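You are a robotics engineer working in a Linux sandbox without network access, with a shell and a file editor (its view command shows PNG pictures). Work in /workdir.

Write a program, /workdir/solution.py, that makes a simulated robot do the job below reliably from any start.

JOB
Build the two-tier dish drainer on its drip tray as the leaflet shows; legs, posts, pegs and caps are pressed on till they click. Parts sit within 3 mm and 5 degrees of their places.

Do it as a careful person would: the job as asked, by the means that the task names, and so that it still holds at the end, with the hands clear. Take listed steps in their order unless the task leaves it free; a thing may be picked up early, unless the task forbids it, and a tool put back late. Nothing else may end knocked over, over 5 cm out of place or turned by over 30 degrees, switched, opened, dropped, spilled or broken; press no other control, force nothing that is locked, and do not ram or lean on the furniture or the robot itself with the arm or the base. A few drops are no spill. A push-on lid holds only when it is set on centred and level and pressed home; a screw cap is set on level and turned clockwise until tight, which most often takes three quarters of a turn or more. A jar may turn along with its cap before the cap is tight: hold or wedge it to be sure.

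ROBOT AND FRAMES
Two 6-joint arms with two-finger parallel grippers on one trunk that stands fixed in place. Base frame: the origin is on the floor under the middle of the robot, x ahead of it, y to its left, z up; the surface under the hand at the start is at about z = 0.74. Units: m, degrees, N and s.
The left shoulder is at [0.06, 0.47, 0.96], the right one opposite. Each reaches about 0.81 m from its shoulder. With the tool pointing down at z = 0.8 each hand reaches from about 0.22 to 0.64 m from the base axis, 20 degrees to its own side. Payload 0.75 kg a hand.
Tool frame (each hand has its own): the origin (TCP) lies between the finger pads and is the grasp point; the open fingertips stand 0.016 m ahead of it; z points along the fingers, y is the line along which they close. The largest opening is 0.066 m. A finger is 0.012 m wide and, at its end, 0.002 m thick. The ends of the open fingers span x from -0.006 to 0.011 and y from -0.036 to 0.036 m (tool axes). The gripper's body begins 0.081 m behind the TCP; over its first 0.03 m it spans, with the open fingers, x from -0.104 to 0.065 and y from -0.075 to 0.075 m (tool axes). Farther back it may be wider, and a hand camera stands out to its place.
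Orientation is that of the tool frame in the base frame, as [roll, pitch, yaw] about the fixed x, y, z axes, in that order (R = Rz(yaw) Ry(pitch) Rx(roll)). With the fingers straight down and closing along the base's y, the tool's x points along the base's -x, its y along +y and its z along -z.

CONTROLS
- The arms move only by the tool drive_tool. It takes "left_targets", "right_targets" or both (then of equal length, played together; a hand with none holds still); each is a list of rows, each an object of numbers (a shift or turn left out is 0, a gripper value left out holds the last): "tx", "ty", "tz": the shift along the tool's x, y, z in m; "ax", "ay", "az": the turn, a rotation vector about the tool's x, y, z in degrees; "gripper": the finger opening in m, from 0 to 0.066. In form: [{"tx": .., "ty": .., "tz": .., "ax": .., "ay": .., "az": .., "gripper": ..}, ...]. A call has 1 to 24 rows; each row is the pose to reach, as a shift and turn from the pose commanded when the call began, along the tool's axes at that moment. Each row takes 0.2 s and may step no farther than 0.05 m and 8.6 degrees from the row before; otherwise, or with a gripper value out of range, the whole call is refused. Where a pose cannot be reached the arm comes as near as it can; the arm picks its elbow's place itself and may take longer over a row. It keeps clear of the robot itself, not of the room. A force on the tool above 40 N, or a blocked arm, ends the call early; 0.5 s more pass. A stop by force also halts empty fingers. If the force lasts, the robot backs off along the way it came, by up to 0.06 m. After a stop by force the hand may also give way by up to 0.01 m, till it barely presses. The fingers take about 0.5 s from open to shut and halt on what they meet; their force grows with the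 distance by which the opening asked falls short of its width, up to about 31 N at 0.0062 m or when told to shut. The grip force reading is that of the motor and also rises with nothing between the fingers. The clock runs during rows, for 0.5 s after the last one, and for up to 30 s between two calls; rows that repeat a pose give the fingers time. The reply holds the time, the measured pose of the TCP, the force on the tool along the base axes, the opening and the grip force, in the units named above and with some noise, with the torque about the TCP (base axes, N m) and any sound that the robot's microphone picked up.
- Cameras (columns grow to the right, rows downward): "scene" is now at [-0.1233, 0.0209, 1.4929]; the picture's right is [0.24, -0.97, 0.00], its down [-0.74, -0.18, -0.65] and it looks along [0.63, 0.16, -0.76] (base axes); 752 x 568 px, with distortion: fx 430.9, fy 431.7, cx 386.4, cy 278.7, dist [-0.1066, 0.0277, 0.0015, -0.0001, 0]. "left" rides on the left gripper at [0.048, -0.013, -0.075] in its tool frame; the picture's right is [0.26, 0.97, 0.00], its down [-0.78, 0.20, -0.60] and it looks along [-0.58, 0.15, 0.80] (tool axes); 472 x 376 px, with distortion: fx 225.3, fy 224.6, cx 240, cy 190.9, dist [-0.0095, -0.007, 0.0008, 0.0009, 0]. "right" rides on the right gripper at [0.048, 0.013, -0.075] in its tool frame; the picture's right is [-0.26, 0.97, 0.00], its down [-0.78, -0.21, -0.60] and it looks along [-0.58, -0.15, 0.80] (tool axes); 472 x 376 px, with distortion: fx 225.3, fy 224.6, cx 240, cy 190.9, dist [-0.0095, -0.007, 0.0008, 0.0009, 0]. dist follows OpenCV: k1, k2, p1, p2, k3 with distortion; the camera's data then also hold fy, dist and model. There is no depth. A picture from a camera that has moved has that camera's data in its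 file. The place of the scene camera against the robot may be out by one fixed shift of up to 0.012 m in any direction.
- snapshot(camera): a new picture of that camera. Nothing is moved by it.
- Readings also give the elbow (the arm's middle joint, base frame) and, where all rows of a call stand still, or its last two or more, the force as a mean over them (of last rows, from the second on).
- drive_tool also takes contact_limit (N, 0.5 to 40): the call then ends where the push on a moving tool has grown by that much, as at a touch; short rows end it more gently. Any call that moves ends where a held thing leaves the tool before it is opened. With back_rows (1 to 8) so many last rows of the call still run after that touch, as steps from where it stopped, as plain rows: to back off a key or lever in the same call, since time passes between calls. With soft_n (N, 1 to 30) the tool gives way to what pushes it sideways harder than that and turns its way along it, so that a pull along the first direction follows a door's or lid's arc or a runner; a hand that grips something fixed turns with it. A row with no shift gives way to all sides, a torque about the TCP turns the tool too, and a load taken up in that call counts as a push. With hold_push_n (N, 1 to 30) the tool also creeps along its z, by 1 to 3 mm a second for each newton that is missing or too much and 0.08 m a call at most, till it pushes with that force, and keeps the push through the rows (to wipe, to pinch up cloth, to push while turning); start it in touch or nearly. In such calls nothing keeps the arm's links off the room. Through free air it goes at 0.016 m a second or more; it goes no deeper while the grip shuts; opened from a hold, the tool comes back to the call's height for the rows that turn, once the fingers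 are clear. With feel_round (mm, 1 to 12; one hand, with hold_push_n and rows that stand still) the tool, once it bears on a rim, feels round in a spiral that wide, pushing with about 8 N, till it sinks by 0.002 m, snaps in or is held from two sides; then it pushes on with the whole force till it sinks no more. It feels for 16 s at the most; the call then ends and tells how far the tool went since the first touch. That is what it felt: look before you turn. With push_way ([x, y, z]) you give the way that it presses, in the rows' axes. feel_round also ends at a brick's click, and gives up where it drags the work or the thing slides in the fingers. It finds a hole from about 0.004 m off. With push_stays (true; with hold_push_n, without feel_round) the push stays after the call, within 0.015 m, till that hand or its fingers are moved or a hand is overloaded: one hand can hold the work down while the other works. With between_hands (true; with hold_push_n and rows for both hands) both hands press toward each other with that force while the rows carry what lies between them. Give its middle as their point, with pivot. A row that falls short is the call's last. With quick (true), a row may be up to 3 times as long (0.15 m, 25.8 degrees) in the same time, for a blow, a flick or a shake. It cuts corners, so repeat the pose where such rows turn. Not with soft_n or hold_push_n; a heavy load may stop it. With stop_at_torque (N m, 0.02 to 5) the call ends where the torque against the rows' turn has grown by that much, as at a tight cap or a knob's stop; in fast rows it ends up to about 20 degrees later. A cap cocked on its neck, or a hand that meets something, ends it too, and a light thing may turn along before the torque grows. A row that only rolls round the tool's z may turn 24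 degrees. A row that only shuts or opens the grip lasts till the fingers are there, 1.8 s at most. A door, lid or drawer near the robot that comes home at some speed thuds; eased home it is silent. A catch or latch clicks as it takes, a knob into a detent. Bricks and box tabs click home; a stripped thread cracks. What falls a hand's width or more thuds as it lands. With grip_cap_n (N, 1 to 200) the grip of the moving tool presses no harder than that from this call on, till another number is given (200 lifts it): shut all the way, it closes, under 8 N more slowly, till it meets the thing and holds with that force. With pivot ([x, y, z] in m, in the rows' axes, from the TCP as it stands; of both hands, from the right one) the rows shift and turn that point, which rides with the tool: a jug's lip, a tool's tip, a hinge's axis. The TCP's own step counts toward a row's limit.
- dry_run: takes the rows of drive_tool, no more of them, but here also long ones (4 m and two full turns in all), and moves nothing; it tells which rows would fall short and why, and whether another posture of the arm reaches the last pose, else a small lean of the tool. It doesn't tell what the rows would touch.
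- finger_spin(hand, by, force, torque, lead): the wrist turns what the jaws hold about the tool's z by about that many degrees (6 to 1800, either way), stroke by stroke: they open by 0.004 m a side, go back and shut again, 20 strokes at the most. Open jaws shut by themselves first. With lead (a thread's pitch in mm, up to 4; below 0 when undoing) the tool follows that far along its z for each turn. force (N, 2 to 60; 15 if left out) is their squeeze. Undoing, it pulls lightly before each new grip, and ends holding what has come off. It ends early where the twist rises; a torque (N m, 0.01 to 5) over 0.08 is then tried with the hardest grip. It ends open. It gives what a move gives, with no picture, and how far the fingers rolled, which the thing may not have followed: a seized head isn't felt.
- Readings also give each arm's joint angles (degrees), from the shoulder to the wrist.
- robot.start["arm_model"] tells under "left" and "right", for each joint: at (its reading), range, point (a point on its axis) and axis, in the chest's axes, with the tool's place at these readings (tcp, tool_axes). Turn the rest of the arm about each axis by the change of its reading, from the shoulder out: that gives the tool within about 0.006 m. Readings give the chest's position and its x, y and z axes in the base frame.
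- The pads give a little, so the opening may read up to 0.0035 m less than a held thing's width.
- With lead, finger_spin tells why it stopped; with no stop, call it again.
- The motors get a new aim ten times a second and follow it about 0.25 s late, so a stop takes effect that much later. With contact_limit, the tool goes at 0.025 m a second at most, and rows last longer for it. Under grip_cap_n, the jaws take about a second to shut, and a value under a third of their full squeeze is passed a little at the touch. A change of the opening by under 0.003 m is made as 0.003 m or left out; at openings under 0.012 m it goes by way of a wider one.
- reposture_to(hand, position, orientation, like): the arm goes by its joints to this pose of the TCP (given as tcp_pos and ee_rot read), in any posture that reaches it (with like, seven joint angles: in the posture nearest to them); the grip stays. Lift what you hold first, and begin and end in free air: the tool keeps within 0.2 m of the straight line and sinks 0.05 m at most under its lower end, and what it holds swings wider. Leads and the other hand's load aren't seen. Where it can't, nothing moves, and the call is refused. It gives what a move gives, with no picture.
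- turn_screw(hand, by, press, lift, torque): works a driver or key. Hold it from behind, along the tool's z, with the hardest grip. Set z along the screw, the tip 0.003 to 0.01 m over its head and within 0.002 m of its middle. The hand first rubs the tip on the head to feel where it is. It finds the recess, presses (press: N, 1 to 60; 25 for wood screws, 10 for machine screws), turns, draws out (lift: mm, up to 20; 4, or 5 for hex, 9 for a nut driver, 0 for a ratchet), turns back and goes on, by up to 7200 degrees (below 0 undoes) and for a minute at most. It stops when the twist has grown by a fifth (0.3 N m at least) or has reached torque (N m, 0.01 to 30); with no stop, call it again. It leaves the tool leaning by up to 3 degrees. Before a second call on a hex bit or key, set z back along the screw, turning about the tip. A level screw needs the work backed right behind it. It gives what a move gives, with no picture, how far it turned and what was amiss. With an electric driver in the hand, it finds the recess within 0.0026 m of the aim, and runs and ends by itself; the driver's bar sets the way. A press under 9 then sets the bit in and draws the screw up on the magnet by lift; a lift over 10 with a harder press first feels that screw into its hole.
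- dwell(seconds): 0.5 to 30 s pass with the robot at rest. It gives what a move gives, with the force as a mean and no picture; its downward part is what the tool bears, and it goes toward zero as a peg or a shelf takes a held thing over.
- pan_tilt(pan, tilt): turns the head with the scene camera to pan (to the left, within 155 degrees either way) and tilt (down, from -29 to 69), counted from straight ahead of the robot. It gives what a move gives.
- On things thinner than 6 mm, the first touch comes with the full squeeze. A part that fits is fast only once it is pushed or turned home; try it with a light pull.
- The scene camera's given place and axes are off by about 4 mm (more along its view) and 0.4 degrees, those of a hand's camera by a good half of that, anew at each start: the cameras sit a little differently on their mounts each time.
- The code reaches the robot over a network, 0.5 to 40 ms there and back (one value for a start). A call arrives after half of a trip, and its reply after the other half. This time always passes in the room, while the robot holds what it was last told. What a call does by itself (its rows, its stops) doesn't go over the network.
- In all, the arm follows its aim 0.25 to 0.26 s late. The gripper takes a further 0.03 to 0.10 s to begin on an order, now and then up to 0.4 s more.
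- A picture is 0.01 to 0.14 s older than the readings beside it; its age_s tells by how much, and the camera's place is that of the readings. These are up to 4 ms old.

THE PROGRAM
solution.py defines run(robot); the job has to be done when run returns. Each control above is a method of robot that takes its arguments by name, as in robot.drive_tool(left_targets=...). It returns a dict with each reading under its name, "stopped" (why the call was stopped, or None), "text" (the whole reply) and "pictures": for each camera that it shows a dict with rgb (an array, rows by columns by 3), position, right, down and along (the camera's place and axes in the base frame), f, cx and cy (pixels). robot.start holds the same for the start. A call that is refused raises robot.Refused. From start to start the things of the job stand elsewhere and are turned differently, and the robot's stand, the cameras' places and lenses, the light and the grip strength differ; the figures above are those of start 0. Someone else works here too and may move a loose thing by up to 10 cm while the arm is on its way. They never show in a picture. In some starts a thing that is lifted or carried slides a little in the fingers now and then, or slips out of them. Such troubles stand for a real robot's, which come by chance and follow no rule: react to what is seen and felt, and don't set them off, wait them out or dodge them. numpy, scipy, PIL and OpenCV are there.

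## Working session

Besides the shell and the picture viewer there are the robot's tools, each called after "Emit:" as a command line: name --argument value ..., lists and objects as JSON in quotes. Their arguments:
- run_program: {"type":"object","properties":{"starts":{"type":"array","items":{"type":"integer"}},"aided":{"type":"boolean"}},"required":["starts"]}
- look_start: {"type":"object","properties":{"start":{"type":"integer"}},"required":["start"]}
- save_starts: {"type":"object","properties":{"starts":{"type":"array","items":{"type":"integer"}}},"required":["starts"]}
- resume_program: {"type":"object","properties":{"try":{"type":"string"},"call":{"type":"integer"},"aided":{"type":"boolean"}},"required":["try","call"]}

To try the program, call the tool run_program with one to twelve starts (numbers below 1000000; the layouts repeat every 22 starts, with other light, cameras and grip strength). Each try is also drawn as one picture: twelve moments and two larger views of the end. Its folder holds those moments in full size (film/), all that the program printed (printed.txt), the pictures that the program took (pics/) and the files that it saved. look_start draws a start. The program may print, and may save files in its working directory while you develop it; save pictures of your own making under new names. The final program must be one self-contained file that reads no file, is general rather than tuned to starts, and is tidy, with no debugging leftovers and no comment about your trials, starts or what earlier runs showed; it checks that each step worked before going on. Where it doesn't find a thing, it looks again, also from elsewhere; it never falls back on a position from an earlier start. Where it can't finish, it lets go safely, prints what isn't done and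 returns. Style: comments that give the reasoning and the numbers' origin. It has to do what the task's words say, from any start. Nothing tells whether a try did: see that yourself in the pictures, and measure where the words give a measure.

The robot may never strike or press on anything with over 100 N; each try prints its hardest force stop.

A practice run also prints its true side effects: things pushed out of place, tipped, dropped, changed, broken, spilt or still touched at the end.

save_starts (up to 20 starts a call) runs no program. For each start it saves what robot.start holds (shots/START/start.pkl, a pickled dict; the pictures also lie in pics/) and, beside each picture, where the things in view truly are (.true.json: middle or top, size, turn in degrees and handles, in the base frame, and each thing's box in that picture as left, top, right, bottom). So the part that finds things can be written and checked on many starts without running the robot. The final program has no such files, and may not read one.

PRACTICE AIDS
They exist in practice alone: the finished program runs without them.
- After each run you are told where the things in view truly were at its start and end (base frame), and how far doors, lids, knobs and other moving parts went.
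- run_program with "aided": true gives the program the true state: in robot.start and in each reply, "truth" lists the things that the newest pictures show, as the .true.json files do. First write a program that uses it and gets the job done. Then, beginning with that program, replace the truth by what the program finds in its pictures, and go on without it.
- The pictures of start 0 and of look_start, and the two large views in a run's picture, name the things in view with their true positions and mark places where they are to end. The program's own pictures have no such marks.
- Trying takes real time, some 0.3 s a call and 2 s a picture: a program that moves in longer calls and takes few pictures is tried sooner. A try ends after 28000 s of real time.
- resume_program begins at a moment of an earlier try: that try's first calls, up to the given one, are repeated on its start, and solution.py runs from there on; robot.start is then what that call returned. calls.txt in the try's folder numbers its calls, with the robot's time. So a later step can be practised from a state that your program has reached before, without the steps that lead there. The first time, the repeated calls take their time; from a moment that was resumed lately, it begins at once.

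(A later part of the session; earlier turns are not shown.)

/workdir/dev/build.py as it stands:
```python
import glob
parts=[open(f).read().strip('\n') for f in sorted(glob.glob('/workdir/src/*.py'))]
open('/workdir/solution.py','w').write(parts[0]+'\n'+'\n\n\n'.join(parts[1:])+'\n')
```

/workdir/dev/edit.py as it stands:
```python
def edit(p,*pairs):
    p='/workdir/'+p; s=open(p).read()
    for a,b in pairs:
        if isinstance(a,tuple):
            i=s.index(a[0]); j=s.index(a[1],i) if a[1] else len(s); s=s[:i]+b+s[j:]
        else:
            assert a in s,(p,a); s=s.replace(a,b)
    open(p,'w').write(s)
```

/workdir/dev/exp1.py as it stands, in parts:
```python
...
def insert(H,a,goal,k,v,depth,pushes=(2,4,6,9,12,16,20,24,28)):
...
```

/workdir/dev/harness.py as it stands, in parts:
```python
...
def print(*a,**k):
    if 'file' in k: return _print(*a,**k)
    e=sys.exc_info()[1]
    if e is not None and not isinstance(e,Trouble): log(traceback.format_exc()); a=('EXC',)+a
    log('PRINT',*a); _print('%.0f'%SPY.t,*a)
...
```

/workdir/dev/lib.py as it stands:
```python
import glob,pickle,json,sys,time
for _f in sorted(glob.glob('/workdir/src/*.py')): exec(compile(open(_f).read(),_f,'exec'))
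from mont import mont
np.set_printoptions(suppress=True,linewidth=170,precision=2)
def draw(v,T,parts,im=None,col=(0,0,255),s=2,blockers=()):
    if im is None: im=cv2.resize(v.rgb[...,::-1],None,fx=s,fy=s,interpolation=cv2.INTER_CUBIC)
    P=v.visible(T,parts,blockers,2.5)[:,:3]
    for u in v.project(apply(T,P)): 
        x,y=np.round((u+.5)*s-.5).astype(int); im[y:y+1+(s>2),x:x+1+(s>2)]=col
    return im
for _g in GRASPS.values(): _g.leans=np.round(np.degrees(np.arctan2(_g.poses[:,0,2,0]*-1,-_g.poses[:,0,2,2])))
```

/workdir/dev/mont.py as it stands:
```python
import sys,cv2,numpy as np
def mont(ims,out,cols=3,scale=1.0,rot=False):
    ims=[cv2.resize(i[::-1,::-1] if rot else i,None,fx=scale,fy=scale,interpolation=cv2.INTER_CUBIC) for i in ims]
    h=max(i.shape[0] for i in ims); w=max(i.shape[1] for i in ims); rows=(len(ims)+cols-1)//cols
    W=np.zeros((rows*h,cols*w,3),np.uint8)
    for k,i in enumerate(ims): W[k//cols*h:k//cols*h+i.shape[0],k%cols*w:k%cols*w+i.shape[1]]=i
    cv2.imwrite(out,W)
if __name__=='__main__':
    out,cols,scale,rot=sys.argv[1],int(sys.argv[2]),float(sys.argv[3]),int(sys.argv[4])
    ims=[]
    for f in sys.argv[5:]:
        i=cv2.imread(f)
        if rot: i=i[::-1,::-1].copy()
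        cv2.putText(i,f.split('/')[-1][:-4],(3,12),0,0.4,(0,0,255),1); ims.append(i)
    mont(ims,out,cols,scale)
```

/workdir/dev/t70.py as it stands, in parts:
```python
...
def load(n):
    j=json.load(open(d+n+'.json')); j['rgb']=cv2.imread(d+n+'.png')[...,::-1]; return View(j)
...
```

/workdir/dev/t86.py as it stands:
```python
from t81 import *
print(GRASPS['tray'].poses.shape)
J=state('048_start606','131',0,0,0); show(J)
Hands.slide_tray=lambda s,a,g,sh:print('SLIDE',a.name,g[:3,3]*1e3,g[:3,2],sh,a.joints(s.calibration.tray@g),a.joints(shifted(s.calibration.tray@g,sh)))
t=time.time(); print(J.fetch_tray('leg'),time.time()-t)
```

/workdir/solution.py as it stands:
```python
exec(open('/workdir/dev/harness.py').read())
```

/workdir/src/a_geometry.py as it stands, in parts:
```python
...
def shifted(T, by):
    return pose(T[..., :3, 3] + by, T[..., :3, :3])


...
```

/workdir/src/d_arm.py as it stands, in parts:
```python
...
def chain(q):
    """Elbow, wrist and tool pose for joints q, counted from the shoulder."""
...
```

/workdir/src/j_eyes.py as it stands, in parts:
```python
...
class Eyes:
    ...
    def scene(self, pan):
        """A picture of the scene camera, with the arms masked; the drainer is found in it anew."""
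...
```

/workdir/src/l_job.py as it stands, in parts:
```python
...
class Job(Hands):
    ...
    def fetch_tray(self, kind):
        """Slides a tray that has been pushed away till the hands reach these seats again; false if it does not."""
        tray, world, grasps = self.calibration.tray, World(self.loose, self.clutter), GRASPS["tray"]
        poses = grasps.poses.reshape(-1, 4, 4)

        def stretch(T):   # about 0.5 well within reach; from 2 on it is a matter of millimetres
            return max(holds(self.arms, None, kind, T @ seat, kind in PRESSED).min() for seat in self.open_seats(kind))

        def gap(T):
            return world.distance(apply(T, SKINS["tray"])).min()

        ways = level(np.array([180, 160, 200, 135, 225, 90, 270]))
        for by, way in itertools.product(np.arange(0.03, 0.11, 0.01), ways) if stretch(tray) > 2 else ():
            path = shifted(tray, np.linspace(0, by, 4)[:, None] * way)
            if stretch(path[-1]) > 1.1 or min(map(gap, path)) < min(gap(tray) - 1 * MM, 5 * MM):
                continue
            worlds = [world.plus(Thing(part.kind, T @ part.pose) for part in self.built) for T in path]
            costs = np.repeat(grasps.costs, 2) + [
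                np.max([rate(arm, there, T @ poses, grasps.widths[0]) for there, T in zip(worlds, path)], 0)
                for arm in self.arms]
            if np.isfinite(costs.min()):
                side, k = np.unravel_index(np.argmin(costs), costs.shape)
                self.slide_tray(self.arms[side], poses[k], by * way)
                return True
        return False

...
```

Emit:
run_program --starts '[606]' --aided true

```text
start 606: the program ran to its end; ended at 283 s after 130 calls; force stops 0; side effects: none; picture: runs/050_start606/film.png
truly, at the start (base frame, m): drip tray middle [0.54, -0.13, 0.751], turned -90.0 degrees; cutlery cup middle [0.648, -0.356, 0.783], turned -133.0 degrees; plate tier middle [0.502, 0.193, 0.761], turned -90.0 degrees; glass tier middle [0.501, -0.583, 0.761], turned -46.0 degrees; short leg middle [0.338, 0.037, 0.75], turned 163.0 degrees; long post middle [0.671, 0.289, 0.801], turned -97.0 degrees; corner cap middle [0.346, -0.283, 0.751], turned 113.0 degrees; short leg middle [0.409, -0.082, 0.75], turned -124.0 degrees; long post middle [0.664, 0.231, 0.801], turned -97.0 degrees; corner cap middle [0.397, 0.015, 0.751], turned 114.0 degrees; short leg middle [0.382, 0.159, 0.75], turned -148.0 degrees; long post middle [0.657, 0.174, 0.801], turned -97.0 degrees; corner cap middle [0.316, -0.139, 0.751], turned -125.0 degrees; short leg middle [0.379, -0.192, 0.75], turned -102.0 degrees; long post middle [0.65, 0.116, 0.801], turned -97.0 degrees; corner cap middle [0.346, -0.405, 0.751], turned -12.0 degrees
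truly, at the end (base frame, m): drip tray middle [0.556, -0.127, 0.751], turned -90.0 degrees; cutlery cup middle [0.648, -0.356, 0.783], turned -133.0 degrees; plate tier middle [0.502, 0.193, 0.761], turned -90.0 degrees; glass tier middle [0.501, -0.583, 0.761], turned -46.0 degrees; short leg middle [0.62, -0.202, 0.771], turned -94.0 degrees; long post middle [0.671, 0.289, 0.801], turned -97.0 degrees; corner cap middle [0.346, -0.283, 0.751], turned 113.0 degrees; short leg middle [0.409, -0.082, 0.75], turned -124.0 degrees; long post middle [0.664, 0.231, 0.801], turned -97.0 degrees; corner cap middle [0.397, 0.015, 0.751], turned 114.0 degrees; short leg middle [0.382, 0.159, 0.75], turned -148.0 degrees; long post middle [0.657, 0.174, 0.801], turned -97.0 degrees; corner cap middle [0.316, -0.139, 0.751], turned -125.0 degrees; short leg middle [0.379, -0.192, 0.75], turned -102.0 degrees; long post middle [0.65, 0.116, 0.801], turned -97.0 degrees; corner cap middle [0.346, -0.405, 0.751], turned -12.0 degrees
283 built 1 of 18, cpu 38
```

```bash
cd /workdir; awk '$2>=110' runs/050_start606/log.txt | grep -v STATE | cut -c1-170 | head -60; python - <<'EOF'
import cv2,sys,glob
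sys.path.insert(0,'dev')
from mont import mont
fs=sorted(glob.glob('runs/048_start606/pics/*scene.png'))[:8]
ims=[]
for f in fs:
    i=cv2.imread(f)[120:380,200:700].copy(); cv2.putText(i,f.split('/')[-1],(3,14),0,.5,(0,0,255),1); ims.append(i)
mont(ims,'/tmp/m.png',3)
EOF
```

```text
 48  116.2   fit 16 tray share 0.72 n 489 off [-0.1 -0.  -0.1  0.1  0.1  0.1] 0.2s
 48  116.2 stock 6s {} {'peg': 1}
 50  124.1   fit 17 tray share 0.74 n 496 off [-0.1 -0.6  1.  -0.1 -0.  -0. ] 0.2s
 50  124.1 stock 0s {} {'peg': 1}
 52  126.1   fit 18 tray share 0.72 n 488 off [-0.1  0.4 -0.5  0.1  0.1 -0. ] 0.2s
 52  126.1 ===== TRAY right [  4.7 -84.6  26. ] [50.  0.  0.] [ 542.2 -127.3  -89.8]
 54  132.5   fit 19 tray share 0.63 n 144 off [ 0.3  0.2  0.3  0.1 -0.  -0.1] 0.1s
 67  159.9   fit 20 tray share 0.73 n 468 off [-0.7  0.6 -0.3  0.1  0.1  0.8] 0.3s
 67  159.9  tray now [ 584.3 -117.4  -89. ] [[0.582, -0.12, 0.751]]
 68  159.9   fit 21 tray share 0.73 n 470 off [ 0.   0.3 -0.3  0.1  0.1  0. ] 0.2s
 68  159.9 ===== TRAY right [  4.7 -84.6  26. ] [-30.   0.   0.] [ 584.3 -117.4  -89. ]
 70  166.4   fit 22 tray share 0.60 n 148 off [ 0.5  0.3  0.1  0.1 -0.1 -0. ] 0.1s
 78  181.8   fit 23 tray share 0.73 n 482 off [ 0.6  0.6 -0.   0.1  0.1 -0.8] 0.3s
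 78  181.8  tray now [ 559.  -122.8  -89.9] [[0.557, -0.126, 0.751]]
 79  181.8   fit 24 tray share 0.73 n 482 off [ 0.1  0.1 -0.1  0.   0.1  0.1] 0.2s
 79  181.8 ===== MOVE leg [340.2  38.6 750.3] axis [ 1.  -0.3 -0. ] left lean -66 at [0, 0, 19] to [348, -61, 750][-0.9, 0.5, 0.0] > right lean -42 at [0, 0, 19] to seat 
 82  193.3   fit 25 leg share 0.81 n 135 off [-0.1 -0.8 -1.7  0.8  0.6 -0. ] 0.1s
 82  193.3   fit 26 leg share 0.65 n 145 off [ 0.4  1.3 13.8  0.8 -0.6  0. ] 0.1s
 82  193.3  loose [338.3  38.  750.1] hd -17 lead 0.47 truth- [-0.3 -1.  -0.1] tilt 90
 87  201.6  closed 19.9 off [-0.6 -0.5 -0.9  0.2  0.1  0. ] q [-52.   63.1  46.4 -13.5  91.1 147.5]
 89  203.5   fit 27 leg share 0.81 n 102 off [-1.2 -0.   1.  -0.7 -0.5  0. ] 0.1s
 89  203.5  load open 19.9 F 28 truth- [-2.1 -1.5 -1.1] tilt 90
 93  217.0   fit 28 leg share 0.76 n 101 off [ 0.6 -0.1 -1.3  0.4  1.8  0. ] 0.1s
 93  217.0  load open 19.9 F 28 truth- [-2.4 -0.9 -0.4] tilt 91
100  226.9   fit 29 tray share 0.73 n 285 off [-0.1 -0.2  0.1  0.1  0.1  0.1] 0.2s
100  226.9 ===== MOVE leg [328.4 -50.8 750.3] axis [-0.9  0.5  0. ] right lean -42 at [0, 0, 19] to seat [75. 65. 10.]
105  241.8   fit 30 leg share 0.75 n 141 off [ 0.5 -2.7  0.3  0.5 -0.1  0. ] 0.1s
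105  241.8   fit 31 leg share 0.70 n 145 off [ 0.6  3.  11.9  0.4 -0.2 -0. ] 0.1s
105  241.8  loose [329.7 -48.1 749.9] hd 149 lead 0.55 truth- [-1.7 -0.9  1.1] tilt 90
108  246.2  closed 19.9 off [-1.9  0.  -1.5 -0.4 -0.   0.3] q [ 74.5  55.   73.4 -48.3  74.3 128.6]
110  248.1   fit 32 leg share 0.64 n 97 off [-1.5  0.7 -1.3  0.3  2.4  0.1] 0.1s
110  248.1   fit 33 leg share 0.33 n 137 off [-2.  -1.9  7.2 -0.7 -8.8 -0.2] 0.1s
110  248.1   fit 34 leg share 0.55 n 147 off [  8.5   0.7   8.1   1.7 -21.1   0. ] 0.1s
110  248.1   fit 35 leg share 0.53 n 149 off [ 5.4  0.8  5.6  1.5 -6.5  0. ] 0.1s
110  248.1   fit 36 leg share 0.42 n 89 off [ 4.9  0.1  4.5  1.5  2.4 -0. ] 0.1s
110  248.1   fit 37 leg share 0.35 n 94 off [ 5.1  0.6  2.   1.3 12.6  0.1] 0.1s
110  248.1   fit 38 leg share 0.48 n 108 off [-6.5  1.2 -4.5  0.6 -7.5  0.1] 0.1s
110  248.1   fit 39 leg share 0.56 n 98 off [-0.6  0.3 -3.3 -0.9 -9.   0.1] 0.1s
110  248.1   fit 40 leg share 0.66 n 99 off [  2.6  -0.1   2.9   0.6 -14.8  -0. ] 0.1s
110  248.1   fit 41 leg share 0.64 n 95 off [-1.4  0.8 -1.4  0.3  2.4  0.1] 0.1s
110  248.1   fit 42 leg share 0.49 n 110 off [ 12.3   0.3  -0.2  -0.5 -20.2   0.1] 0.1s
110  248.1   fit 43 leg share 0.49 n 109 off [ 6.9  0.2 -3.5 -0.6 -5.4  0.1] 0.1s
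110  248.1   fit 44 leg share 0.49 n 110 off [ 0.9  0.2 -5.1 -0.6  9.5  0.1] 0.1s
110  248.1   fit 45 leg share 0.34 n 122 off [-0.9  2.8  7.9  1.6  3.5  0.3] 0.1s
110  248.1   fit 46 leg share 0.36 n 150 off [-3.   2.7  7.2  1.3  4.4  0.3] 0.1s
110  248.1   fit 47 leg share 0.42 n 172 off [ 2.1  0.5  0.9 -1.7 -7.3  0.1] 0.1s
110  248.1   fit 48 leg share 0.24 n 135 off [-9.8  1.   5.2  0.5 14.3  0.1] 0.1s
110  248.1   fit 49 leg share 0.31 n 139 off [  5.    0.3 -11.7   1.5  -4.6  -0. ] 0.1s
110  248.1  load open 19.9 F 28 truth- [-3.1 -0.5  0.8] tilt 91
113  259.0   fit 50 leg share 0.75 n 99 off [-0.  -0.4  1.2  0.  -0.6 -0. ] 0.1s
113  259.0  load open 19.9 F 28 truth- [-2.8 -3.   0.6] tilt 1
113  259.0   fit 51 leg share 0.75 n 99 off [-0.  -0.   0.1 -0.  -0.  -0. ] 0.1s
113  259.0  load open 19.9 F 28 truth- [-2.8 -2.9  0.5] tilt 1
113  259.0   fit 52 tray share 0.71 n 427 off [ 0.7  0.2  0.3 -0.5 -0.   0.2] 0.2s
115  260.8   fit 53 leg share 0.80 n 98 off [-0.2 -0.1  0.1 -0.3  0.1 -0. ] 0.1s
115  260.8  load open 19.9 F 28 truth- [-2.6 -2.8  0.3] tilt 1
115  260.8   fit 54 tray share 0.68 n 260 off [ 0.7 -0.3  0.2 -0.3 -0.1  0.2] 0.1s
118  266.8    start q [14.2 52.7 69.8 55.  44.3 87.7] at [ 0.5 -0.6 15.3] axis [-0.1 -0.2] F [-2.9 -1.1  1.1] open 19.9
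121  269.4   fit 55 leg share 0.79 n 97 off [ 0.1 -0.  -0.  -0.1 -0.2 -0. ] 0.1s
121  269.4    push 2 at [ 1.3 -1.5  4.3] axis [-0.3  0. ] F [0.4 0.7 1.1] open 19.9
```

View /tmp/m.png

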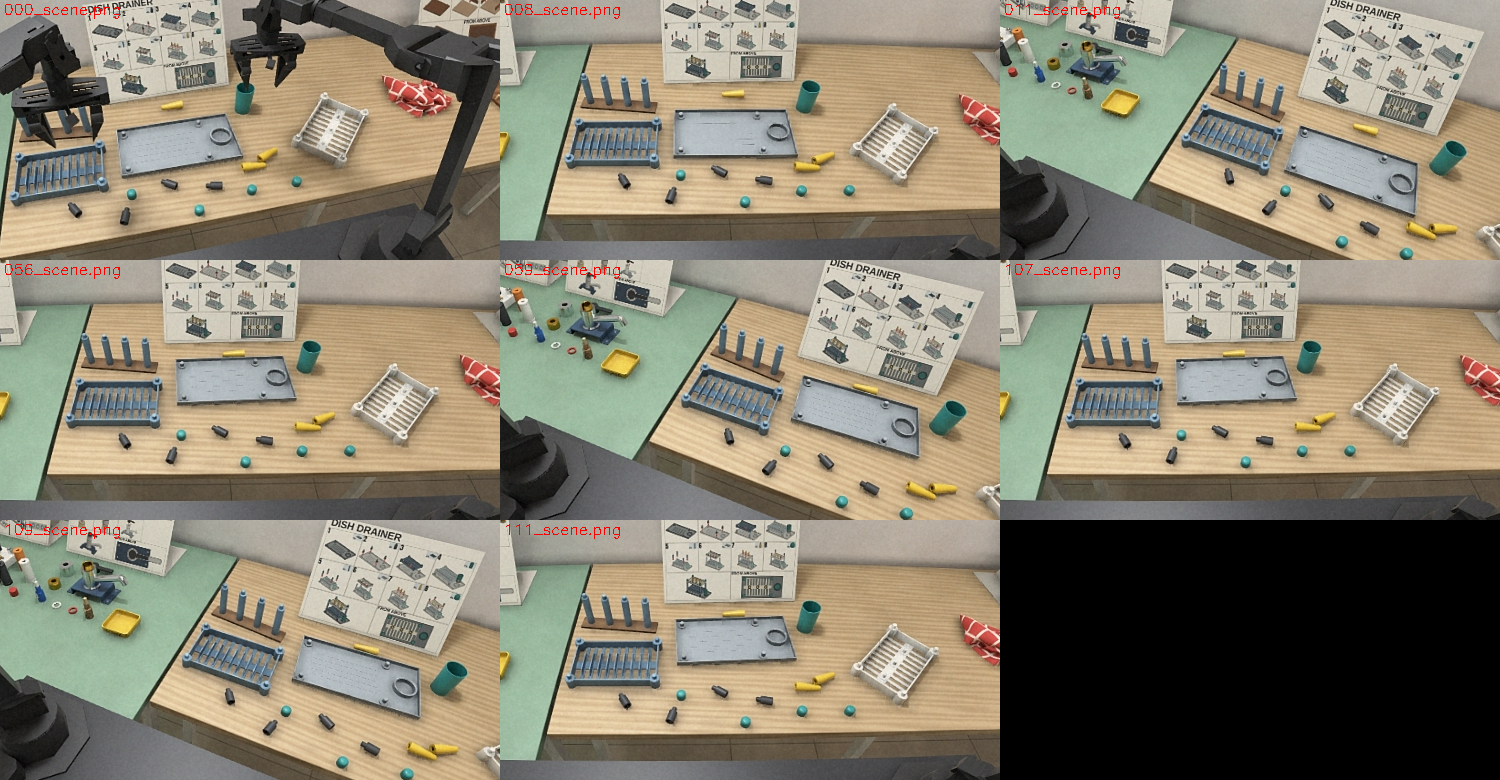

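```bash
cd /workdir && python - <<'EOF'
import sys; sys.path.insert(0,'dev')
from edit import edit
edit('src/l_job.py',
('''        for by, way in itertools.product(np.arange(0.03, 0.11, 0.01), ways) if stretch(tray) > 2 else ():
            path = shifted(tray, np.linspace(0, by, 4)[:, None] * way)
            if stretch(path[-1]) > 1.1 or''','''        for most, by, way in itertools.product((0.85, 1.3), np.arange(0.03, 0.11, 0.01), ways) if stretch(tray) > 2 else ():
            path = shifted(tray, np.linspace(0, by, 4)[:, None] * way)
            if stretch(path[-1]) > most or'''))
EOF
(cd dev; python t86.py | tail -2)
python - <<'EOF'
import glob,re,pickle,numpy as np,sys
sys.path.insert(0,'/workdir/dev')
from lib import *
for d in sorted(glob.glob('/workdir/runs/0[2-5]*')):
    try: L=open(d+'/log.txt').read().splitlines(); M=pickle.load(open(d+'/moves.pkl','rb'))
    except Exception: continue
    for i,l in enumerate(L):
        m=re.search(r'(\d+\.\d) PRINT.*the (.*) slipped out of the (\w+)',l)
        if not m or any('INJECT' in x for x in L[max(0,i-4):i]): continue
        t=float(m[1]); mv=[x for x in M if x[0]==m[3] and x[-1]<=t+0.01]
        if not mv or abs(mv[-1][-1]-t)>3: continue
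        T=chain(mv[-1][7])[2]; p=T[:3,3]+(0.06,0.47*(1 if m[3]=='left' else -1),0.96)
        nxt=[x for x in L[i:] if '===== MOVE '+m[2] in x or 'TWIST' in x and m[2] in x][:1]
        prev=[x for x in L[:i] if '=====' in x][-1]
        print(d[-12:],m[2],'at',np.round(p*1e3),'dur %.1f'%(mv[-1][-1]-mv[-1][6]),'| from',prev.split('=====')[1][6:40],'| next',nxt[0].split('=====')[1][6:60] if nxt else None)
EOF
```

```text
SLIDE right [  4.7 -84.6  26. ] [ 0.  0. -1.] [-0.04  0.04  0.  ] [ 35.67  56.15  55.69   0.    68.17 122.81] [ 40.76  54.72  58.56   0.    66.72 127.91]
True 0.42418456077575684
/022_start67 cap at [ 357. -140.  860.] dur 1.6 | from cap [ 352.3 -131.7  750.5] axis [- | next None
/022_start72 leg at [ 516. -110.  860.] dur 3.5 | from leg [277.3 101.2 761. ] axis [0. 0 | next leg [285.5  18.5 750.3] axis [ 0.9  0.4 -0. ] left lea
/024_start95 peg at [636. -69. 795.] dur 2.5 | from peg [636.4 -65.1 749.4] axis [-1.  | next peg [642.1 -30.6 749.6] axis [-0.9 -0.4 -0.1] right le
026_start200 glass tier at [ 473. -281.  836.] dur 1.5 | from glass tier [ 478.9 -281.1  761.2]  | next glass tier [ 477.3 -280.8  761.1] axis [-0. -0.  1.] r
026_start209 leg at [404.  21. 961.] dur 35.4 | from WAY leg | next None
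026_start212 peg at [ 432. -477. 1016.] dur 4.8 | from WAY peg | next peg [ 510.9 -455.1  749.4] axis [ 1.   0.  -0.1] right
026_start213 leg at [342. 165. 805.] dur 2.2 | from leg [315.2 199.4 750.4] axis [-0.2 | next leg [342.  165.6 750.3] axis [-0.5 -0.9  0. ] left lea
026_start213 cap at [ 355. -276.  859.] dur 2.3 | from cap [ 286.1 -362.5  750.5] axis [0 | next cap [ 350.6 -253.7  750.3] axis [-0. -0.  1.] right le
031_start209 post at [351.  86. 787.] dur 2.6 | from post [379.7 101.6 750.3] axis [-0. | next post [377.3  99.5 750.3] axis [-0.8 -0.5  0. ] right l
031_start232 glass tier at [ 568. -486.  899.] dur 2.9 | from glass tier [ 501.4 -584.   760.9]  | next glass tier [ 561.1 -501.   760.9] axis [-0.  0.  1.] r
032_start205 glass tier at [ 508. -442.  885.] dur 5.9 | from glass tier [ 391.8 -552.2  761.6]  | next glass tier [ 512.1 -433.8  761. ] axis [-0.  0.  1.] r
033_start402 post at [383. 139. 809.] dur 7.9 | from post [635.4 282.5 801.2] axis [-0. | next post [396.6 160.7 750. ] axis [-0.6 -0.8  0. ] right l
038_start506 leg at [352. 184. 853.] dur 3.3 | from leg [328.7 201.6 750.3] axis [-0.9 | next leg [297.1 240.  750.4] axis [ 0.2  1.  -0. ] left lea
038_start509 leg at [312. 277. 792.] dur 1.7 | from leg [303.9 281.6 750.4] axis [ 1.  | next leg [257.7 287.1 750.4] axis [ 1. -0.  0.] left lean 5
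038_start513 glass tier at [ 406. -636.  800.] dur 1.6 | from glass tier [ 404.3 -631.5  761.7]  | next glass tier [ 398.  -626.2  765.3] axis [-0.  0.  1.] r
041_start514 cap at [ 359. -123.  842.] dur 1.7 | from cap [ 330.8 -187.8  750.5] axis [- | next cap [ 325.8 -159.8  750.5] axis [-0.  0.  1.] right le
046_start523 cap at [ 532.  362. 1026.] dur 2.7 | from cap [528.6 350.8 750.5] axis [0. 0 | next cap [510.7 139.4 922. ] axis [ 1.  -0.2  0. ] left lea
046_start523 cap at [ 582. -292.  931.] dur 3.7 | from cap [ 530.5 -500.8  750.5] axis [0 | next cap [557.2  74.9 920.5] axis [ 0. -0.  1.] left lean 3
049_start606 leg at [415. 164. 835.] dur 2.2 | from leg [383.7 160.7 750.3] axis [0.9  | next leg [367.7 165.2 750.3] axis [0.9 0.5 0. ] left lean 5
```

```bash
cd /workdir && echo '{"drop":{}}' > dev/conf.json && python dev/build.py && cp solution.py dev/solution_v3.py && python -c "
import solution; print('imports ok')"; awk 'length>130' solution.py | wc -l
```

```text
imports ok
0
```

Emit:
run_program --starts '[610,611,612,613,614,615,616,617,618,619]'

```text
start 610: the program ran to its end; ended at 1143 s after 647 calls; force stops 0; side effects: none; picture: runs/051_start610/film.png
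truly, at the start (base frame, m): drip tray middle [0.537, -0.12, 0.751], turned -91.0 degrees; cutlery cup middle [0.77, -0.508, 0.783], turned -134.0 degrees; plate tier middle [0.506, 0.243, 0.761], turned -94.0 degrees; glass tier middle [0.441, -0.47, 0.761], turned 132.0 degrees; short leg middle [0.341, 0.211, 0.75], turned -97.0 degrees; long post middle [0.726, 0.325, 0.801], turned -94.0 degrees; corner cap middle [0.376, 0.156, 0.751], turned 43.0 degrees; short leg middle [0.327, -0.123, 0.75], turned 107.0 degrees; long post middle [0.722, 0.267, 0.801], turned -94.0 degrees; corner cap middle [0.661, -0.085, 0.751], turned -35.0 degrees; short leg middle [0.37, 0.047, 0.75], turned -6.0 degrees; long post middle [0.717, 0.209, 0.801], turned -94.0 degrees; corner cap middle [0.309, 0.083, 0.751], turned -177.0 degrees; short leg middle [0.406, -0.117, 0.75], turned -35.0 degrees; long post middle [0.713, 0.151, 0.801], turned -94.0 degrees; corner cap middle [0.338, -0.244, 0.751], turned 73.0 degrees
truly, at the end (base frame, m): drip tray middle [0.535, -0.12, 0.751], turned -92.0 degrees; cutlery cup middle [0.531, -0.245, 0.789], turned -41.0 degrees; plate tier middle [0.536, -0.086, 0.801], turned -92.0 degrees; glass tier middle [0.537, -0.086, 0.926], turned -92.0 degrees; short leg middle [0.604, 0.023, 0.771], turned 139.0 degrees; long post middle [0.474, 0.026, 0.864], turned -104.0 degrees; corner cap middle [0.605, 0.022, 0.946], turned -7.0 degrees; short leg middle [0.467, -0.193, 0.771], turned 149.0 degrees; long post middle [0.598, -0.198, 0.864], turned -35.0 degrees; corner cap middle [0.468, -0.194, 0.946], turned -101.0 degrees; short leg middle [0.474, 0.027, 0.771], turned 177.0 degrees; long post middle [0.604, 0.022, 0.864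], turned -119.0 degrees; corner cap middle [0.475, 0.026, 0.946], turned -116.0 degrees; short leg middle [0.597, -0.197, 0.771], turned 171.0 degrees; long post middle [0.468, -0.194, 0.864], turned -143.0 degrees; corner cap middle [0.598, -0.198, 0.946], turned 118.0 degrees
Looking the work over: there is no way for the left arm
Looking the work over: there is no way for the left arm
Looking the work over: there is no way for the left arm
The drainer is built: every part was seen on its seat, and legs, posts, pegs and caps were pressed home.

start 611: the program ran to its end; ended at 1386 s after 834 calls; force stops 0; side effects: none; picture: runs/051_start611/film.png
truly, at the start (base frame, m): drip tray middle [0.493, 0.08, 0.751], turned -90.0 degrees; cutlery cup middle [0.633, -0.072, 0.783], turned 1.0 degrees; plate tier middle [0.37, 0.378, 0.761], turned 179.0 degrees; glass tier middle [0.433, -0.342, 0.761], turned 93.0 degrees; short leg middle [0.357, 0.152, 0.75], turned 126.0 degrees; long post middle [0.594, 0.479, 0.801], turned -72.0 degrees; corner cap middle [0.581, -0.151, 0.751], turned -66.0 degrees; short leg middle [0.361, -0.135, 0.75], turned 13.0 degrees; long post middle [0.611, 0.424, 0.801], turned -72.0 degrees; corner cap middle [0.291, -0.208, 0.751], turned 17.0 degrees; short leg middle [0.375, 0.057, 0.75], turned 88.0 degrees; long post middle [0.629, 0.369, 0.801], turned -72.0 degrees; corner cap middle [0.649, 0.133, 0.751], turned -154.0 degrees; short leg middle [0.34, 0.214, 0.75], turned -31.0 degrees; long post middle [0.647, 0.314, 0.801], turned -72.0 degrees; corner cap middle [0.314, -0.002, 0.751], turned -78.0 degrees
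truly, at the end (base frame, m): drip tray middle [0.49, 0.079, 0.751], turned -90.0 degrees; cutlery cup middle [0.489, -0.045, 0.789], turned 46.0 degrees; plate tier middle [0.49, 0.114, 0.801], turned 90.0 degrees; glass tier middle [0.49, 0.114, 0.926], turned -90.0 degrees; short leg middle [0.556, 0.223, 0.771], turned -149.0 degrees; long post middle [0.555, 0.004, 0.864], turned -72.0 degrees; corner cap middle [0.554, 0.004, 0.946], turned -84.0 degrees; short leg middle [0.424, 0.004, 0.771], turned -169.0 degrees; long post middle [0.556, 0.224, 0.864], turned -73.0 degrees; corner cap middle [0.424, 0.004, 0.946], turned -47.0 degrees; long post middle [0.426, 0.225, 0.864], turned -115.0 degrees; corner cap middle [0.425, 0.224, 0.946], turned 88.0 degrees; short leg middle [0.426, 0.224, 0.771], turned 70.0 degrees; long post middle [0.425, 0.005, 0.864], turned 21.0 degrees; corner cap middle [0.555, 0.224, 0.946], turned -2.0 degrees; drying peg middle [0.49, 0.114, 0.945], turned -130.0 degrees
Looking the work over: the post slipped out of the left hand
Looking the work over: the left hand has no room
Looking the work over: the left hand has no room
The drainer is built: every part was seen on its seat, and legs, posts, pegs and caps were pressed home.

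start 612: the program ran to its end; ended at 1216 s after 685 calls; force stops 0; side effects: none; picture: runs/051_start612/film.png
truly, at the start (base frame, m): drip tray middle [0.5, -0.114, 0.751], turned -91.0 degrees; cutlery cup middle [0.656, -0.587, 0.783], turned 95.0 degrees; plate tier middle [0.425, 0.2, 0.761], turned -90.0 degrees; glass tier middle [0.394, -0.512, 0.761], turned 19.0 degrees; short leg middle [0.361, -0.119, 0.75], turned -104.0 degrees; long post middle [0.655, 0.179, 0.801], turned -87.0 degrees; corner cap middle [0.289, -0.361, 0.751], turned -80.0 degrees; short leg middle [0.363, 0.009, 0.75], turned -52.0 degrees; long post middle [0.658, 0.121, 0.801], turned -87.0 degrees; corner cap middle [0.284, -0.147, 0.751], turned 0.0 degrees; short leg middle [0.285, 0.019, 0.75], turned -155.0 degrees; long post middle [0.662, 0.063, 0.801], turned -87.0 degrees; corner cap middle [0.354, -0.286, 0.751], turned 9.0 degrees; short leg middle [0.284, -0.214, 0.75], turned 155.0 degrees; long post middle [0.665, 0.005, 0.801], turned -87.0 degrees; corner cap middle [0.317, -0.056, 0.751], turned -64.0 degrees
truly, at the end (base frame, m): drip tray middle [0.496, -0.112, 0.751], turned -91.0 degrees; cutlery cup middle [0.495, -0.236, 0.789], turned 166.0 degrees; plate tier middle [0.497, -0.077, 0.801], turned -90.0 degrees; glass tier middle [0.496, -0.076, 0.926], turned -90.0 degrees; short leg middle [0.43, -0.186, 0.771], turned 159.0 degrees; long post middle [0.432, 0.034, 0.864], turned -127.0 degrees; corner cap middle [0.431, -0.186, 0.946], turned -25.0 degrees; short leg middle [0.563, 0.033, 0.771], turned 97.0 degrees; long post middle [0.431, -0.186, 0.864], turned -140.0 degrees; corner cap middle [0.562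, 0.033, 0.946], turned 46.0 degrees; short leg middle [0.433, 0.034, 0.771], turned -178.0 degrees; long post middle [0.562, 0.033, 0.864], turned -86.0 degrees; corner cap middle [0.561, -0.187, 0.946], turned 68.0 degrees; short leg middle [0.56, -0.187, 0.771], turned -118.0 degrees; long post middle [0.561, -0.187, 0.864], turned 23.0 degrees; corner cap middle [0.432, 0.034, 0.946], turned -46.0 degrees
Looking the work over: the post has shifted in the fingers
Looking the work over: the post slipped out of the left hand
The drainer is built: every part was seen on its seat, and legs, posts, pegs and caps were pressed home.

start 613: the program ran to its end; ended at 1179 s after 670 calls; force stops 0; side effects: none; picture: runs/051_start613/film.png
truly, at the start (base frame, m): drip tray middle [0.473, -0.116, 0.751], turned -91.0 degrees; cutlery cup middle [0.745, -0.572, 0.783], turned 55.0 degrees; plate tier middle [0.44, 0.192, 0.761], turned -90.0 degrees; glass tier middle [0.396, -0.473, 0.761], turned 145.0 degrees; short leg middle [0.276, -0.004, 0.75], turned 57.0 degrees; long post middle [0.633, 0.262, 0.801], turned -84.0 degrees; corner cap middle [0.662, -0.258, 0.751], turned 174.0 degrees; short leg middle [0.33, -0.262, 0.75], turned 80.0 degrees; long post middle [0.639, 0.204, 0.801], turned -84.0 degrees; corner cap middle [0.323, -0.171, 0.751], turned -90.0 degrees; short leg middle [0.313, 0.137, 0.75], turned 44.0 degrees; long post middle [0.645, 0.146, 0.801], turned -84.0 degrees; corner cap middle [0.304, -0.1, 0.751], turned -18.0 degrees; short leg middle [0.331, 0.022, 0.75], turned 117.0 degrees; long post middle [0.651, 0.089, 0.801], turned -84.0 degrees; corner cap middle [0.612, -0.247, 0.751], turned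 -65.0 degrees
truly, at the end (base frame, m): drip tray middle [0.47, -0.118, 0.751], turned -91.0 degrees; cutlery cup middle [0.467, -0.242, 0.789], turned 167.0 degrees; plate tier middle [0.471, -0.083, 0.801], turned -91.0 degrees; glass tier middle [0.471, -0.083, 0.926], turned 89.0 degrees; long post middle [0.533, -0.194, 0.864], turned -9.0 degrees; corner cap middle [0.403, -0.192, 0.946], turned -143.0 degrees; short leg middle [0.533, -0.195, 0.771], turned 160.0 degrees; long post middle [0.408, 0.029, 0.864], turned -126.0 degrees; corner cap middle [0.533, -0.195, 0.946], turned -62.0 degrees; short leg middle [0.409, 0.029, 0.771], turned 70.0 degrees; long post middle [0.403, -0.191, 0.864], turned -83.0 degrees; corner cap middle [0.538, 0.025, 0.946], turned -6.0 degrees; short leg middle [0.403, -0.191, 0.771], turned 159.0 degrees; long post middle [0.538, 0.026, 0.864], turned -93.0 degrees; corner cap middle [0.408, 0.028, 0.946], turned -48.0 degrees; drying peg middle [0.471, -0.083, 0.945], turned -116.0 degrees
Looking the work over: the leg is not where it was
Looking the work over: the right hand has no room
The drainer is built: every part was seen on its seat, and legs, posts, pegs and caps were pressed home.

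start 614: the program ran to its end; ended at 1206 s after 692 calls; force stops 0; side effects: none; picture: runs/051_start614/film.png
truly, at the start (base frame, m): drip tray middle [0.49, 0.02, 0.751], turned -90.0 degrees; cutlery cup middle [0.653, -0.298, 0.783], turned -43.0 degrees; plate tier middle [0.439, 0.349, 0.761], turned -90.0 degrees; glass tier middle [0.455, -0.403, 0.761], turned -89.0 degrees; short leg middle [0.297, -0.124, 0.75], turned 34.0 degrees; long post middle [0.609, 0.44, 0.801], turned -93.0 degrees; corner cap middle [0.332, -0.309, 0.751], turned 125.0 degrees; short leg middle [0.301, -0.025, 0.75], turned 145.0 degrees; long post middle [0.606, 0.382, 0.801], turned -93.0 degrees; corner cap middle [0.617, 0.038, 0.751], turned -4.0 degrees; short leg middle [0.291, 0.201, 0.75], turned 94.0 degrees; long post middle [0.603, 0.325, 0.801], turned -93.0 degrees; corner cap middle [0.3, 0.029, 0.751], turned 137.0 degrees; short leg middle [0.377, -0.072, 0.75], turned 82.0 degrees; long post middle [0.6, 0.267, 0.801], turned -93.0 degrees; corner cap middle [0.368, 0.047, 0.751], turned 151.0 degrees
truly, at the end (base frame, m): drip tray middle [0.5, 0.045, 0.751], turned -90.0 degrees; cutlery cup middle [0.501, -0.08, 0.789], turned -7.0 degrees; plate tier middle [0.501, 0.081, 0.801], turned -90.0 degrees; glass tier middle [0.501, 0.081, 0.926], turned -90.0 degrees; short leg middle [0.435, -0.03, 0.771], turned -171.0 degrees; long post middle [0.566, -0.029, 0.864], turned -88.0 degrees; corner cap middle [0.436, -0.029, 0.946], turned -133.0 degrees; short leg middle [0.435, 0.19, 0.771], turned -128.0 degrees; long post middle [0.436, 0.191, 0.864], turned -135.0 degrees; corner cap middle [0.436, 0.191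, 0.946], turned 122.0 degrees; short leg middle [0.565, 0.19, 0.771], turned -147.0 degrees; long post middle [0.566, 0.191, 0.864], turned -93.0 degrees; corner cap middle [0.566, 0.19, 0.946], turned 158.0 degrees; long post middle [0.436, -0.029, 0.864], turned -114.0 degrees; corner cap middle [0.566, -0.03, 0.946], turned 150.0 degrees; drying peg middle [0.502, 0.147, 0.945], turned -145.0 degrees
Looking the work over: the left hand has no room
The drainer is built: every part was seen on its seat, and legs, posts, pegs and caps were pressed home.

start 615: the program ran to its end; ended at 1057 s after 627 calls; force stops 0; side effects: none; picture: runs/051_start615/film.png
truly, at the start (base frame, m): drip tray middle [0.49, -0.03, 0.751], turned -90.0 degrees; cutlery cup middle [0.633, -0.369, 0.783], turned -4.0 degrees; plate tier middle [0.455, 0.285, 0.761], turned -94.0 degrees; glass tier middle [0.411, -0.384, 0.761], turned -94.0 degrees; short leg middle [0.31, -0.085, 0.75], turned 128.0 degrees; long post middle [0.65, 0.313, 0.801], turned -96.0 degrees; corner cap middle [0.262, -0.262, 0.751], turned -101.0 degrees; short leg middle [0.314, 0.088, 0.75], turned 119.0 degrees; long post middle [0.644, 0.255, 0.801], turned -96.0 degrees; corner cap middle [0.337, -0.203, 0.751], turned -26.0 degrees; short leg middle [0.288, -0.147, 0.75], turned -124.0 degrees; long post middle [0.638, 0.197, 0.801], turned -96.0 degrees; corner cap middle [0.369, 0.059, 0.751], turned 22.0 degrees; short leg middle [0.353, -0.021, 0.75], turned -9.0 degrees; long post middle [0.631, 0.14, 0.801], turned -96.0 degrees; corner cap middle [0.272, 0.152, 0.751], turned 118.0 degrees
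truly, at the end (base frame, m): drip tray middle [0.487, -0.032, 0.751], turned -90.0 degrees; cutlery cup middle [0.488, -0.157, 0.789], turned 50.0 degrees; plate tier middle [0.486, 0.003, 0.801], turned 90.0 degrees; glass tier middle [0.486, 0.002, 0.926], turned 90.0 degrees; short leg middle [0.422, -0.107, 0.771], turned 172.0 degrees; long post middle [0.551, 0.113, 0.864], turned -96.0 degrees; corner cap middle [0.552, -0.107, 0.946], turned -169.0 degrees; short leg middle [0.421, 0.113, 0.771], turned -138.0 degrees; long post middle [0.421, 0.113, 0.864], turned -87.0 degrees; corner cap middle [0.422, -0.108, 0.946], turned 5.0 degrees; short leg middle [0.552, -0.107, 0.771], turned -179.0 degrees; long post middle [0.552, -0.107, 0.864], turned -160.0 degrees; corner cap middle [0.551, 0.113, 0.946], turned 22.0 degrees; short leg middle [0.551, 0.113, 0.771], turned -178.0 degrees; long post middle [0.422, -0.107, 0.864], turned -110.0 degrees; corner cap middle [0.421, 0.112, 0.946], turned 170.0 degrees
Looking the work over: the post is not where it was
Looking the work over: the right hand has no room
The drainer is built: every part was seen on its seat, and legs, posts, pegs and caps were pressed home.

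start 616: the program ran to its end; ended at 1769 s after 969 calls; force stops 0; side effects: none; picture: runs/051_start616/film.png
truly, at the start (base frame, m): drip tray middle [0.491, 0.179, 0.751], turned -91.0 degrees; cutlery cup middle [0.644, 0.093, 0.783], turned 125.0 degrees; plate tier middle [0.403, 0.526, 0.761], turned 126.0 degrees; glass tier middle [0.441, -0.165, 0.761], turned -87.0 degrees; short leg middle [0.656, 0.198, 0.75], turned 177.0 degrees; long post middle [0.629, 0.491, 0.801], turned -92.0 degrees; corner cap middle [0.3, 0.1, 0.751], turned 44.0 degrees; short leg middle [0.335, 0.199, 0.75], turned 133.0 degrees; long post middle [0.626, 0.433, 0.801], turned -92.0 degrees; corner cap middle [0.372, 0.257, 0.751], turned -95.0 degrees; short leg middle [0.271, 0.313, 0.75], turned 4.0 degrees; long post middle [0.623, 0.375, 0.801], turned -92.0 degrees; corner cap middle [0.314, -0.02, 0.751], turned -174.0 degrees; short leg middle [0.347, 0.308, 0.75], turned -21.0 degrees; long post middle [0.621, 0.317, 0.801], turned -92.0 degrees; corner cap middle [0.26, -0.028, 0.751], turned -169.0 degrees
truly, at the end (base frame, m): drip tray middle [0.486, 0.181, 0.751], turned -91.0 degrees; cutlery cup middle [0.484, 0.056, 0.789], turned 81.0 degrees; plate tier middle [0.487, 0.215, 0.801], turned 89.0 degrees; glass tier middle [0.487, 0.214, 0.926], turned -91.0 degrees; short leg middle [0.423, 0.327, 0.771], turned -125.0 degrees; long post middle [0.551, 0.104, 0.864], turned -104.0 degrees; corner cap middle [0.421, 0.105, 0.946], turned 31.0 degrees; short leg middle [0.42, 0.107, 0.771], turned 131.0 degrees; long post middle [0.423, 0.326, 0.864], turned -144.0 degrees; corner cap middle [0.551, 0.104,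 0.946], turned -116.0 degrees; short leg middle [0.55, 0.105, 0.771], turned 171.0 degrees; long post middle [0.421, 0.106, 0.864], turned -92.0 degrees; corner cap middle [0.424, 0.325, 0.946], turned -137.0 degrees; short leg middle [0.553, 0.325, 0.771], turned 152.0 degrees; long post middle [0.553, 0.324, 0.864], turned -93.0 degrees; corner cap middle [0.554, 0.324, 0.946], turned -82.0 degrees
Looking the work over: the leg slipped out of the left hand
Looking the work over: the leg slipped out of the left hand
Looking the work over: the leg is not where it was
Looking the work over: the leg is not where it was
Looking the work over: the leg is not where it was
Looking the work over: no leg can be brought to its seat
Looking the work over: the leg is not where it was
Looking the work over: the leg is not where it was
Looking the work over: the leg is not where it was
Looking the work over: the leg has turned too far in the fingers
Looking the work over: the leg is not where it was
Looking the work over: the glass tier slipped out of the left hand
The drainer is built: every part was seen on its seat, and legs, posts, pegs and caps were pressed home.

start 617: the program ran to its end; ended at 1140 s after 682 calls; force stops 0; side effects: none; picture: runs/051_start617/film.png
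truly, at the start (base frame, m): drip tray middle [0.507, -0.033, 0.751], turned -92.0 degrees; cutlery cup middle [0.729, -0.276, 0.783], turned 9.0 degrees; plate tier middle [0.406, 0.343, 0.761], turned 22.0 degrees; glass tier middle [0.58, -0.55, 0.761], turned -10.0 degrees; short leg middle [0.31, -0.01, 0.75], turned -10.0 degrees; long post middle [0.604, 0.397, 0.801], turned -89.0 degrees; corner cap middle [0.351, -0.134, 0.751], turned 37.0 degrees; short leg middle [0.64, 0.067, 0.75], turned -161.0 degrees; long post middle [0.605, 0.339, 0.801], turned -89.0 degrees; corner cap middle [0.586, -0.362, 0.751], turned -35.0 degrees; short leg middle [0.313, 0.166, 0.75], turned 22.0 degrees; long post middle [0.605, 0.281, 0.801], turned -89.0 degrees; corner cap middle [0.668, -0.136, 0.751], turned -166.0 degrees; short leg middle [0.506, 0.184, 0.75], turned -68.0 degrees; long post middle [0.606, 0.223, 0.801], turned -89.0 degrees; corner cap middle [0.292, 0.042, 0.751], turned 72.0 degrees
truly, at the end (base frame, m): drip tray middle [0.505, -0.035, 0.751], turned -92.0 degrees; cutlery cup middle [0.501, -0.16, 0.789], turned 79.0 degrees; plate tier middle [0.507, 0.0, 0.801], turned -92.0 degrees; glass tier middle [0.507, 0.001, 0.926], turned 88.0 degrees; short leg middle [0.438, -0.108, 0.771], turned 178.0 degrees; long post middle [0.445, 0.112, 0.864], turned -100.0 degrees; corner cap middle [0.438, -0.107, 0.946], turned 6.0 degrees; short leg middle [0.568, -0.111, 0.771], turned -124.0 degrees; long post middle [0.575, 0.108, 0.864], turned -65.0 degrees; corner cap middle [0.568, -0.111, 0.946], turned 22.0 degrees; short leg middle [0.574, 0.109, 0.771], turned 177.0 degrees; long post middle [0.438, -0.108, 0.864], turned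 -76.0 degrees; corner cap middle [0.445, 0.113, 0.946], turned -153.0 degrees; short leg middle [0.444, 0.112, 0.771], turned 177.0 degrees; long post middle [0.568, -0.112, 0.864], turned -141.0 degrees; corner cap middle [0.575, 0.109, 0.946], turned 156.0 degrees
Looking the work over: the peg slipped out of the right hand
The drainer is built: every part was seen on its seat, and legs, posts, pegs and caps were pressed home.

start 618: the program ran to its end; ended at 1275 s after 731 calls; force stops 0; side effects: none; picture: runs/051_start618/film.png
truly, at the start (base frame, m): drip tray middle [0.458, 0.064, 0.751], turned -92.0 degrees; cutlery cup middle [0.623, -0.183, 0.783], turned -49.0 degrees; plate tier middle [0.405, 0.412, 0.761], turned 13.0 degrees; glass tier middle [0.477, -0.282, 0.761], turned -91.0 degrees; short leg middle [0.616, 0.065, 0.75], turned 6.0 degrees; long post middle [0.656, 0.467, 0.801], turned -96.0 degrees; corner cap middle [0.264, 0.189, 0.751], turned -162.0 degrees; short leg middle [0.323, 0.251, 0.75], turned -43.0 degrees; long post middle [0.65, 0.409, 0.801], turned -96.0 degrees; corner cap middle [0.317, -0.121, 0.751], turned -169.0 degrees; short leg middle [0.279, -0.052, 0.75], turned -163.0 degrees; long post middle [0.645, 0.352, 0.801], turned -96.0 degrees; corner cap middle [0.348, -0.166, 0.751], turned -80.0 degrees; short leg middle [0.295, 0.105, 0.75], turned 45.0 degrees; long post middle [0.639, 0.294, 0.801], turned -96.0 degrees; corner cap middle [0.285, 0.031, 0.751], turned -131.0 degrees
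truly, at the end (base frame, m): drip tray middle [0.455, 0.132, 0.751], turned -92.0 degrees; cutlery cup middle [0.451, 0.008, 0.789], turned -24.0 degrees; plate tier middle [0.455, 0.167, 0.801], turned -92.0 degrees; glass tier middle [0.455, 0.167, 0.926], turned -92.0 degrees; short leg middle [0.524, 0.275, 0.771], turned 87.0 degrees; long post middle [0.394, 0.279, 0.864], turned -169.0 degrees; corner cap middle [0.393, 0.279, 0.946], turned -120.0 degrees; short leg middle [0.518, 0.055, 0.771], turned 119.0 degrees; long post middle [0.387, 0.059, 0.864], turned -149.0 degrees; corner cap middle [0.516, 0.055, 0.946], turned -141.0 degrees; short leg middle [0.388, 0.059, 0.771], turned -163.0 degrees; long post middle [0.517, 0.055, 0.864], turned -145.0 degrees; corner cap middle [0.386, 0.059, 0.946], turned 2.0 degrees; short leg middle [0.394, 0.279, 0.771], turned -123.0 degrees; long post middle [0.524, 0.275, 0.864], turned -84.0 degrees; corner cap middle [0.523, 0.275, 0.946], turned -64.0 degrees
Looking the work over: the right camera does not find the tray
Looking the work over: the peg slipped out of the right hand
The drainer is built: every part was seen on its seat, and legs, posts, pegs and caps were pressed home.

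start 619: the program ran to its end; ended at 1216 s after 697 calls; force stops 0; side effects: none; picture: runs/051_start619/film.png
truly, at the start (base frame, m): drip tray middle [0.49, -0.03, 0.751], turned -90.0 degrees; cutlery cup middle [0.661, -0.331, 0.783], turned 60.0 degrees; plate tier middle [0.442, 0.294, 0.761], turned -93.0 degrees; glass tier middle [0.599, -0.536, 0.761], turned -1.0 degrees; short leg middle [0.337, 0.117, 0.75], turned -81.0 degrees; long post middle [0.63, 0.382, 0.801], turned -102.0 degrees; corner cap middle [0.648, -0.052, 0.751], turned -34.0 degrees; short leg middle [0.28, 0.167, 0.75], turned -66.0 degrees; long post middle [0.618, 0.325, 0.801], turned -102.0 degrees; corner cap middle [0.41, -0.37, 0.751], turned 146.0 degrees; short leg middle [0.296, -0.022, 0.75], turned -161.0 degrees; long post middle [0.605, 0.268, 0.801], turned -102.0 degrees; corner cap middle [0.325, -0.155, 0.751], turned -109.0 degrees; short leg middle [0.305, 0.28, 0.75], turned -175.0 degrees; long post middle [0.593, 0.212, 0.801], turned -102.0 degrees; corner cap middle [0.578, -0.265, 0.751], turned 180.0 degrees
truly, at the end (base frame, m): drip tray middle [0.489, -0.031, 0.751], turned -90.0 degrees; cutlery cup middle [0.488, -0.156, 0.789], turned 107.0 degrees; plate tier middle [0.489, 0.004, 0.801], turned -90.0 degrees; glass tier middle [0.49, 0.004, 0.926], turned 90.0 degrees; short leg middle [0.423, -0.106, 0.771], turned 147.0 degrees; long post middle [0.553, -0.106, 0.864], turned -93.0 degrees; corner cap middle [0.554, -0.106, 0.946], turned -67.0 degrees; short leg middle [0.553, -0.107, 0.771], turned -78.0 degrees; long post middle [0.555, 0.114, 0.864], turned -92.0 degrees; corner cap middle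 [0.426, 0.115, 0.946], turned 157.0 degrees; short leg middle [0.425, 0.114, 0.771], turned -141.0 degrees; long post middle [0.423, -0.105, 0.864], turned -102.0 degrees; corner cap middle [0.556, 0.114, 0.946], turned -57.0 degrees; short leg middle [0.555, 0.113, 0.771], turned -168.0 degrees; long post middle [0.425, 0.115, 0.864], turned -121.0 degrees; corner cap middle [0.424, -0.105, 0.946], turned -177.0 degrees
Looking the work over: the right hand has no room
The drainer is built: every part was seen on its seat, and legs, posts, pegs and caps were pressed home.
```

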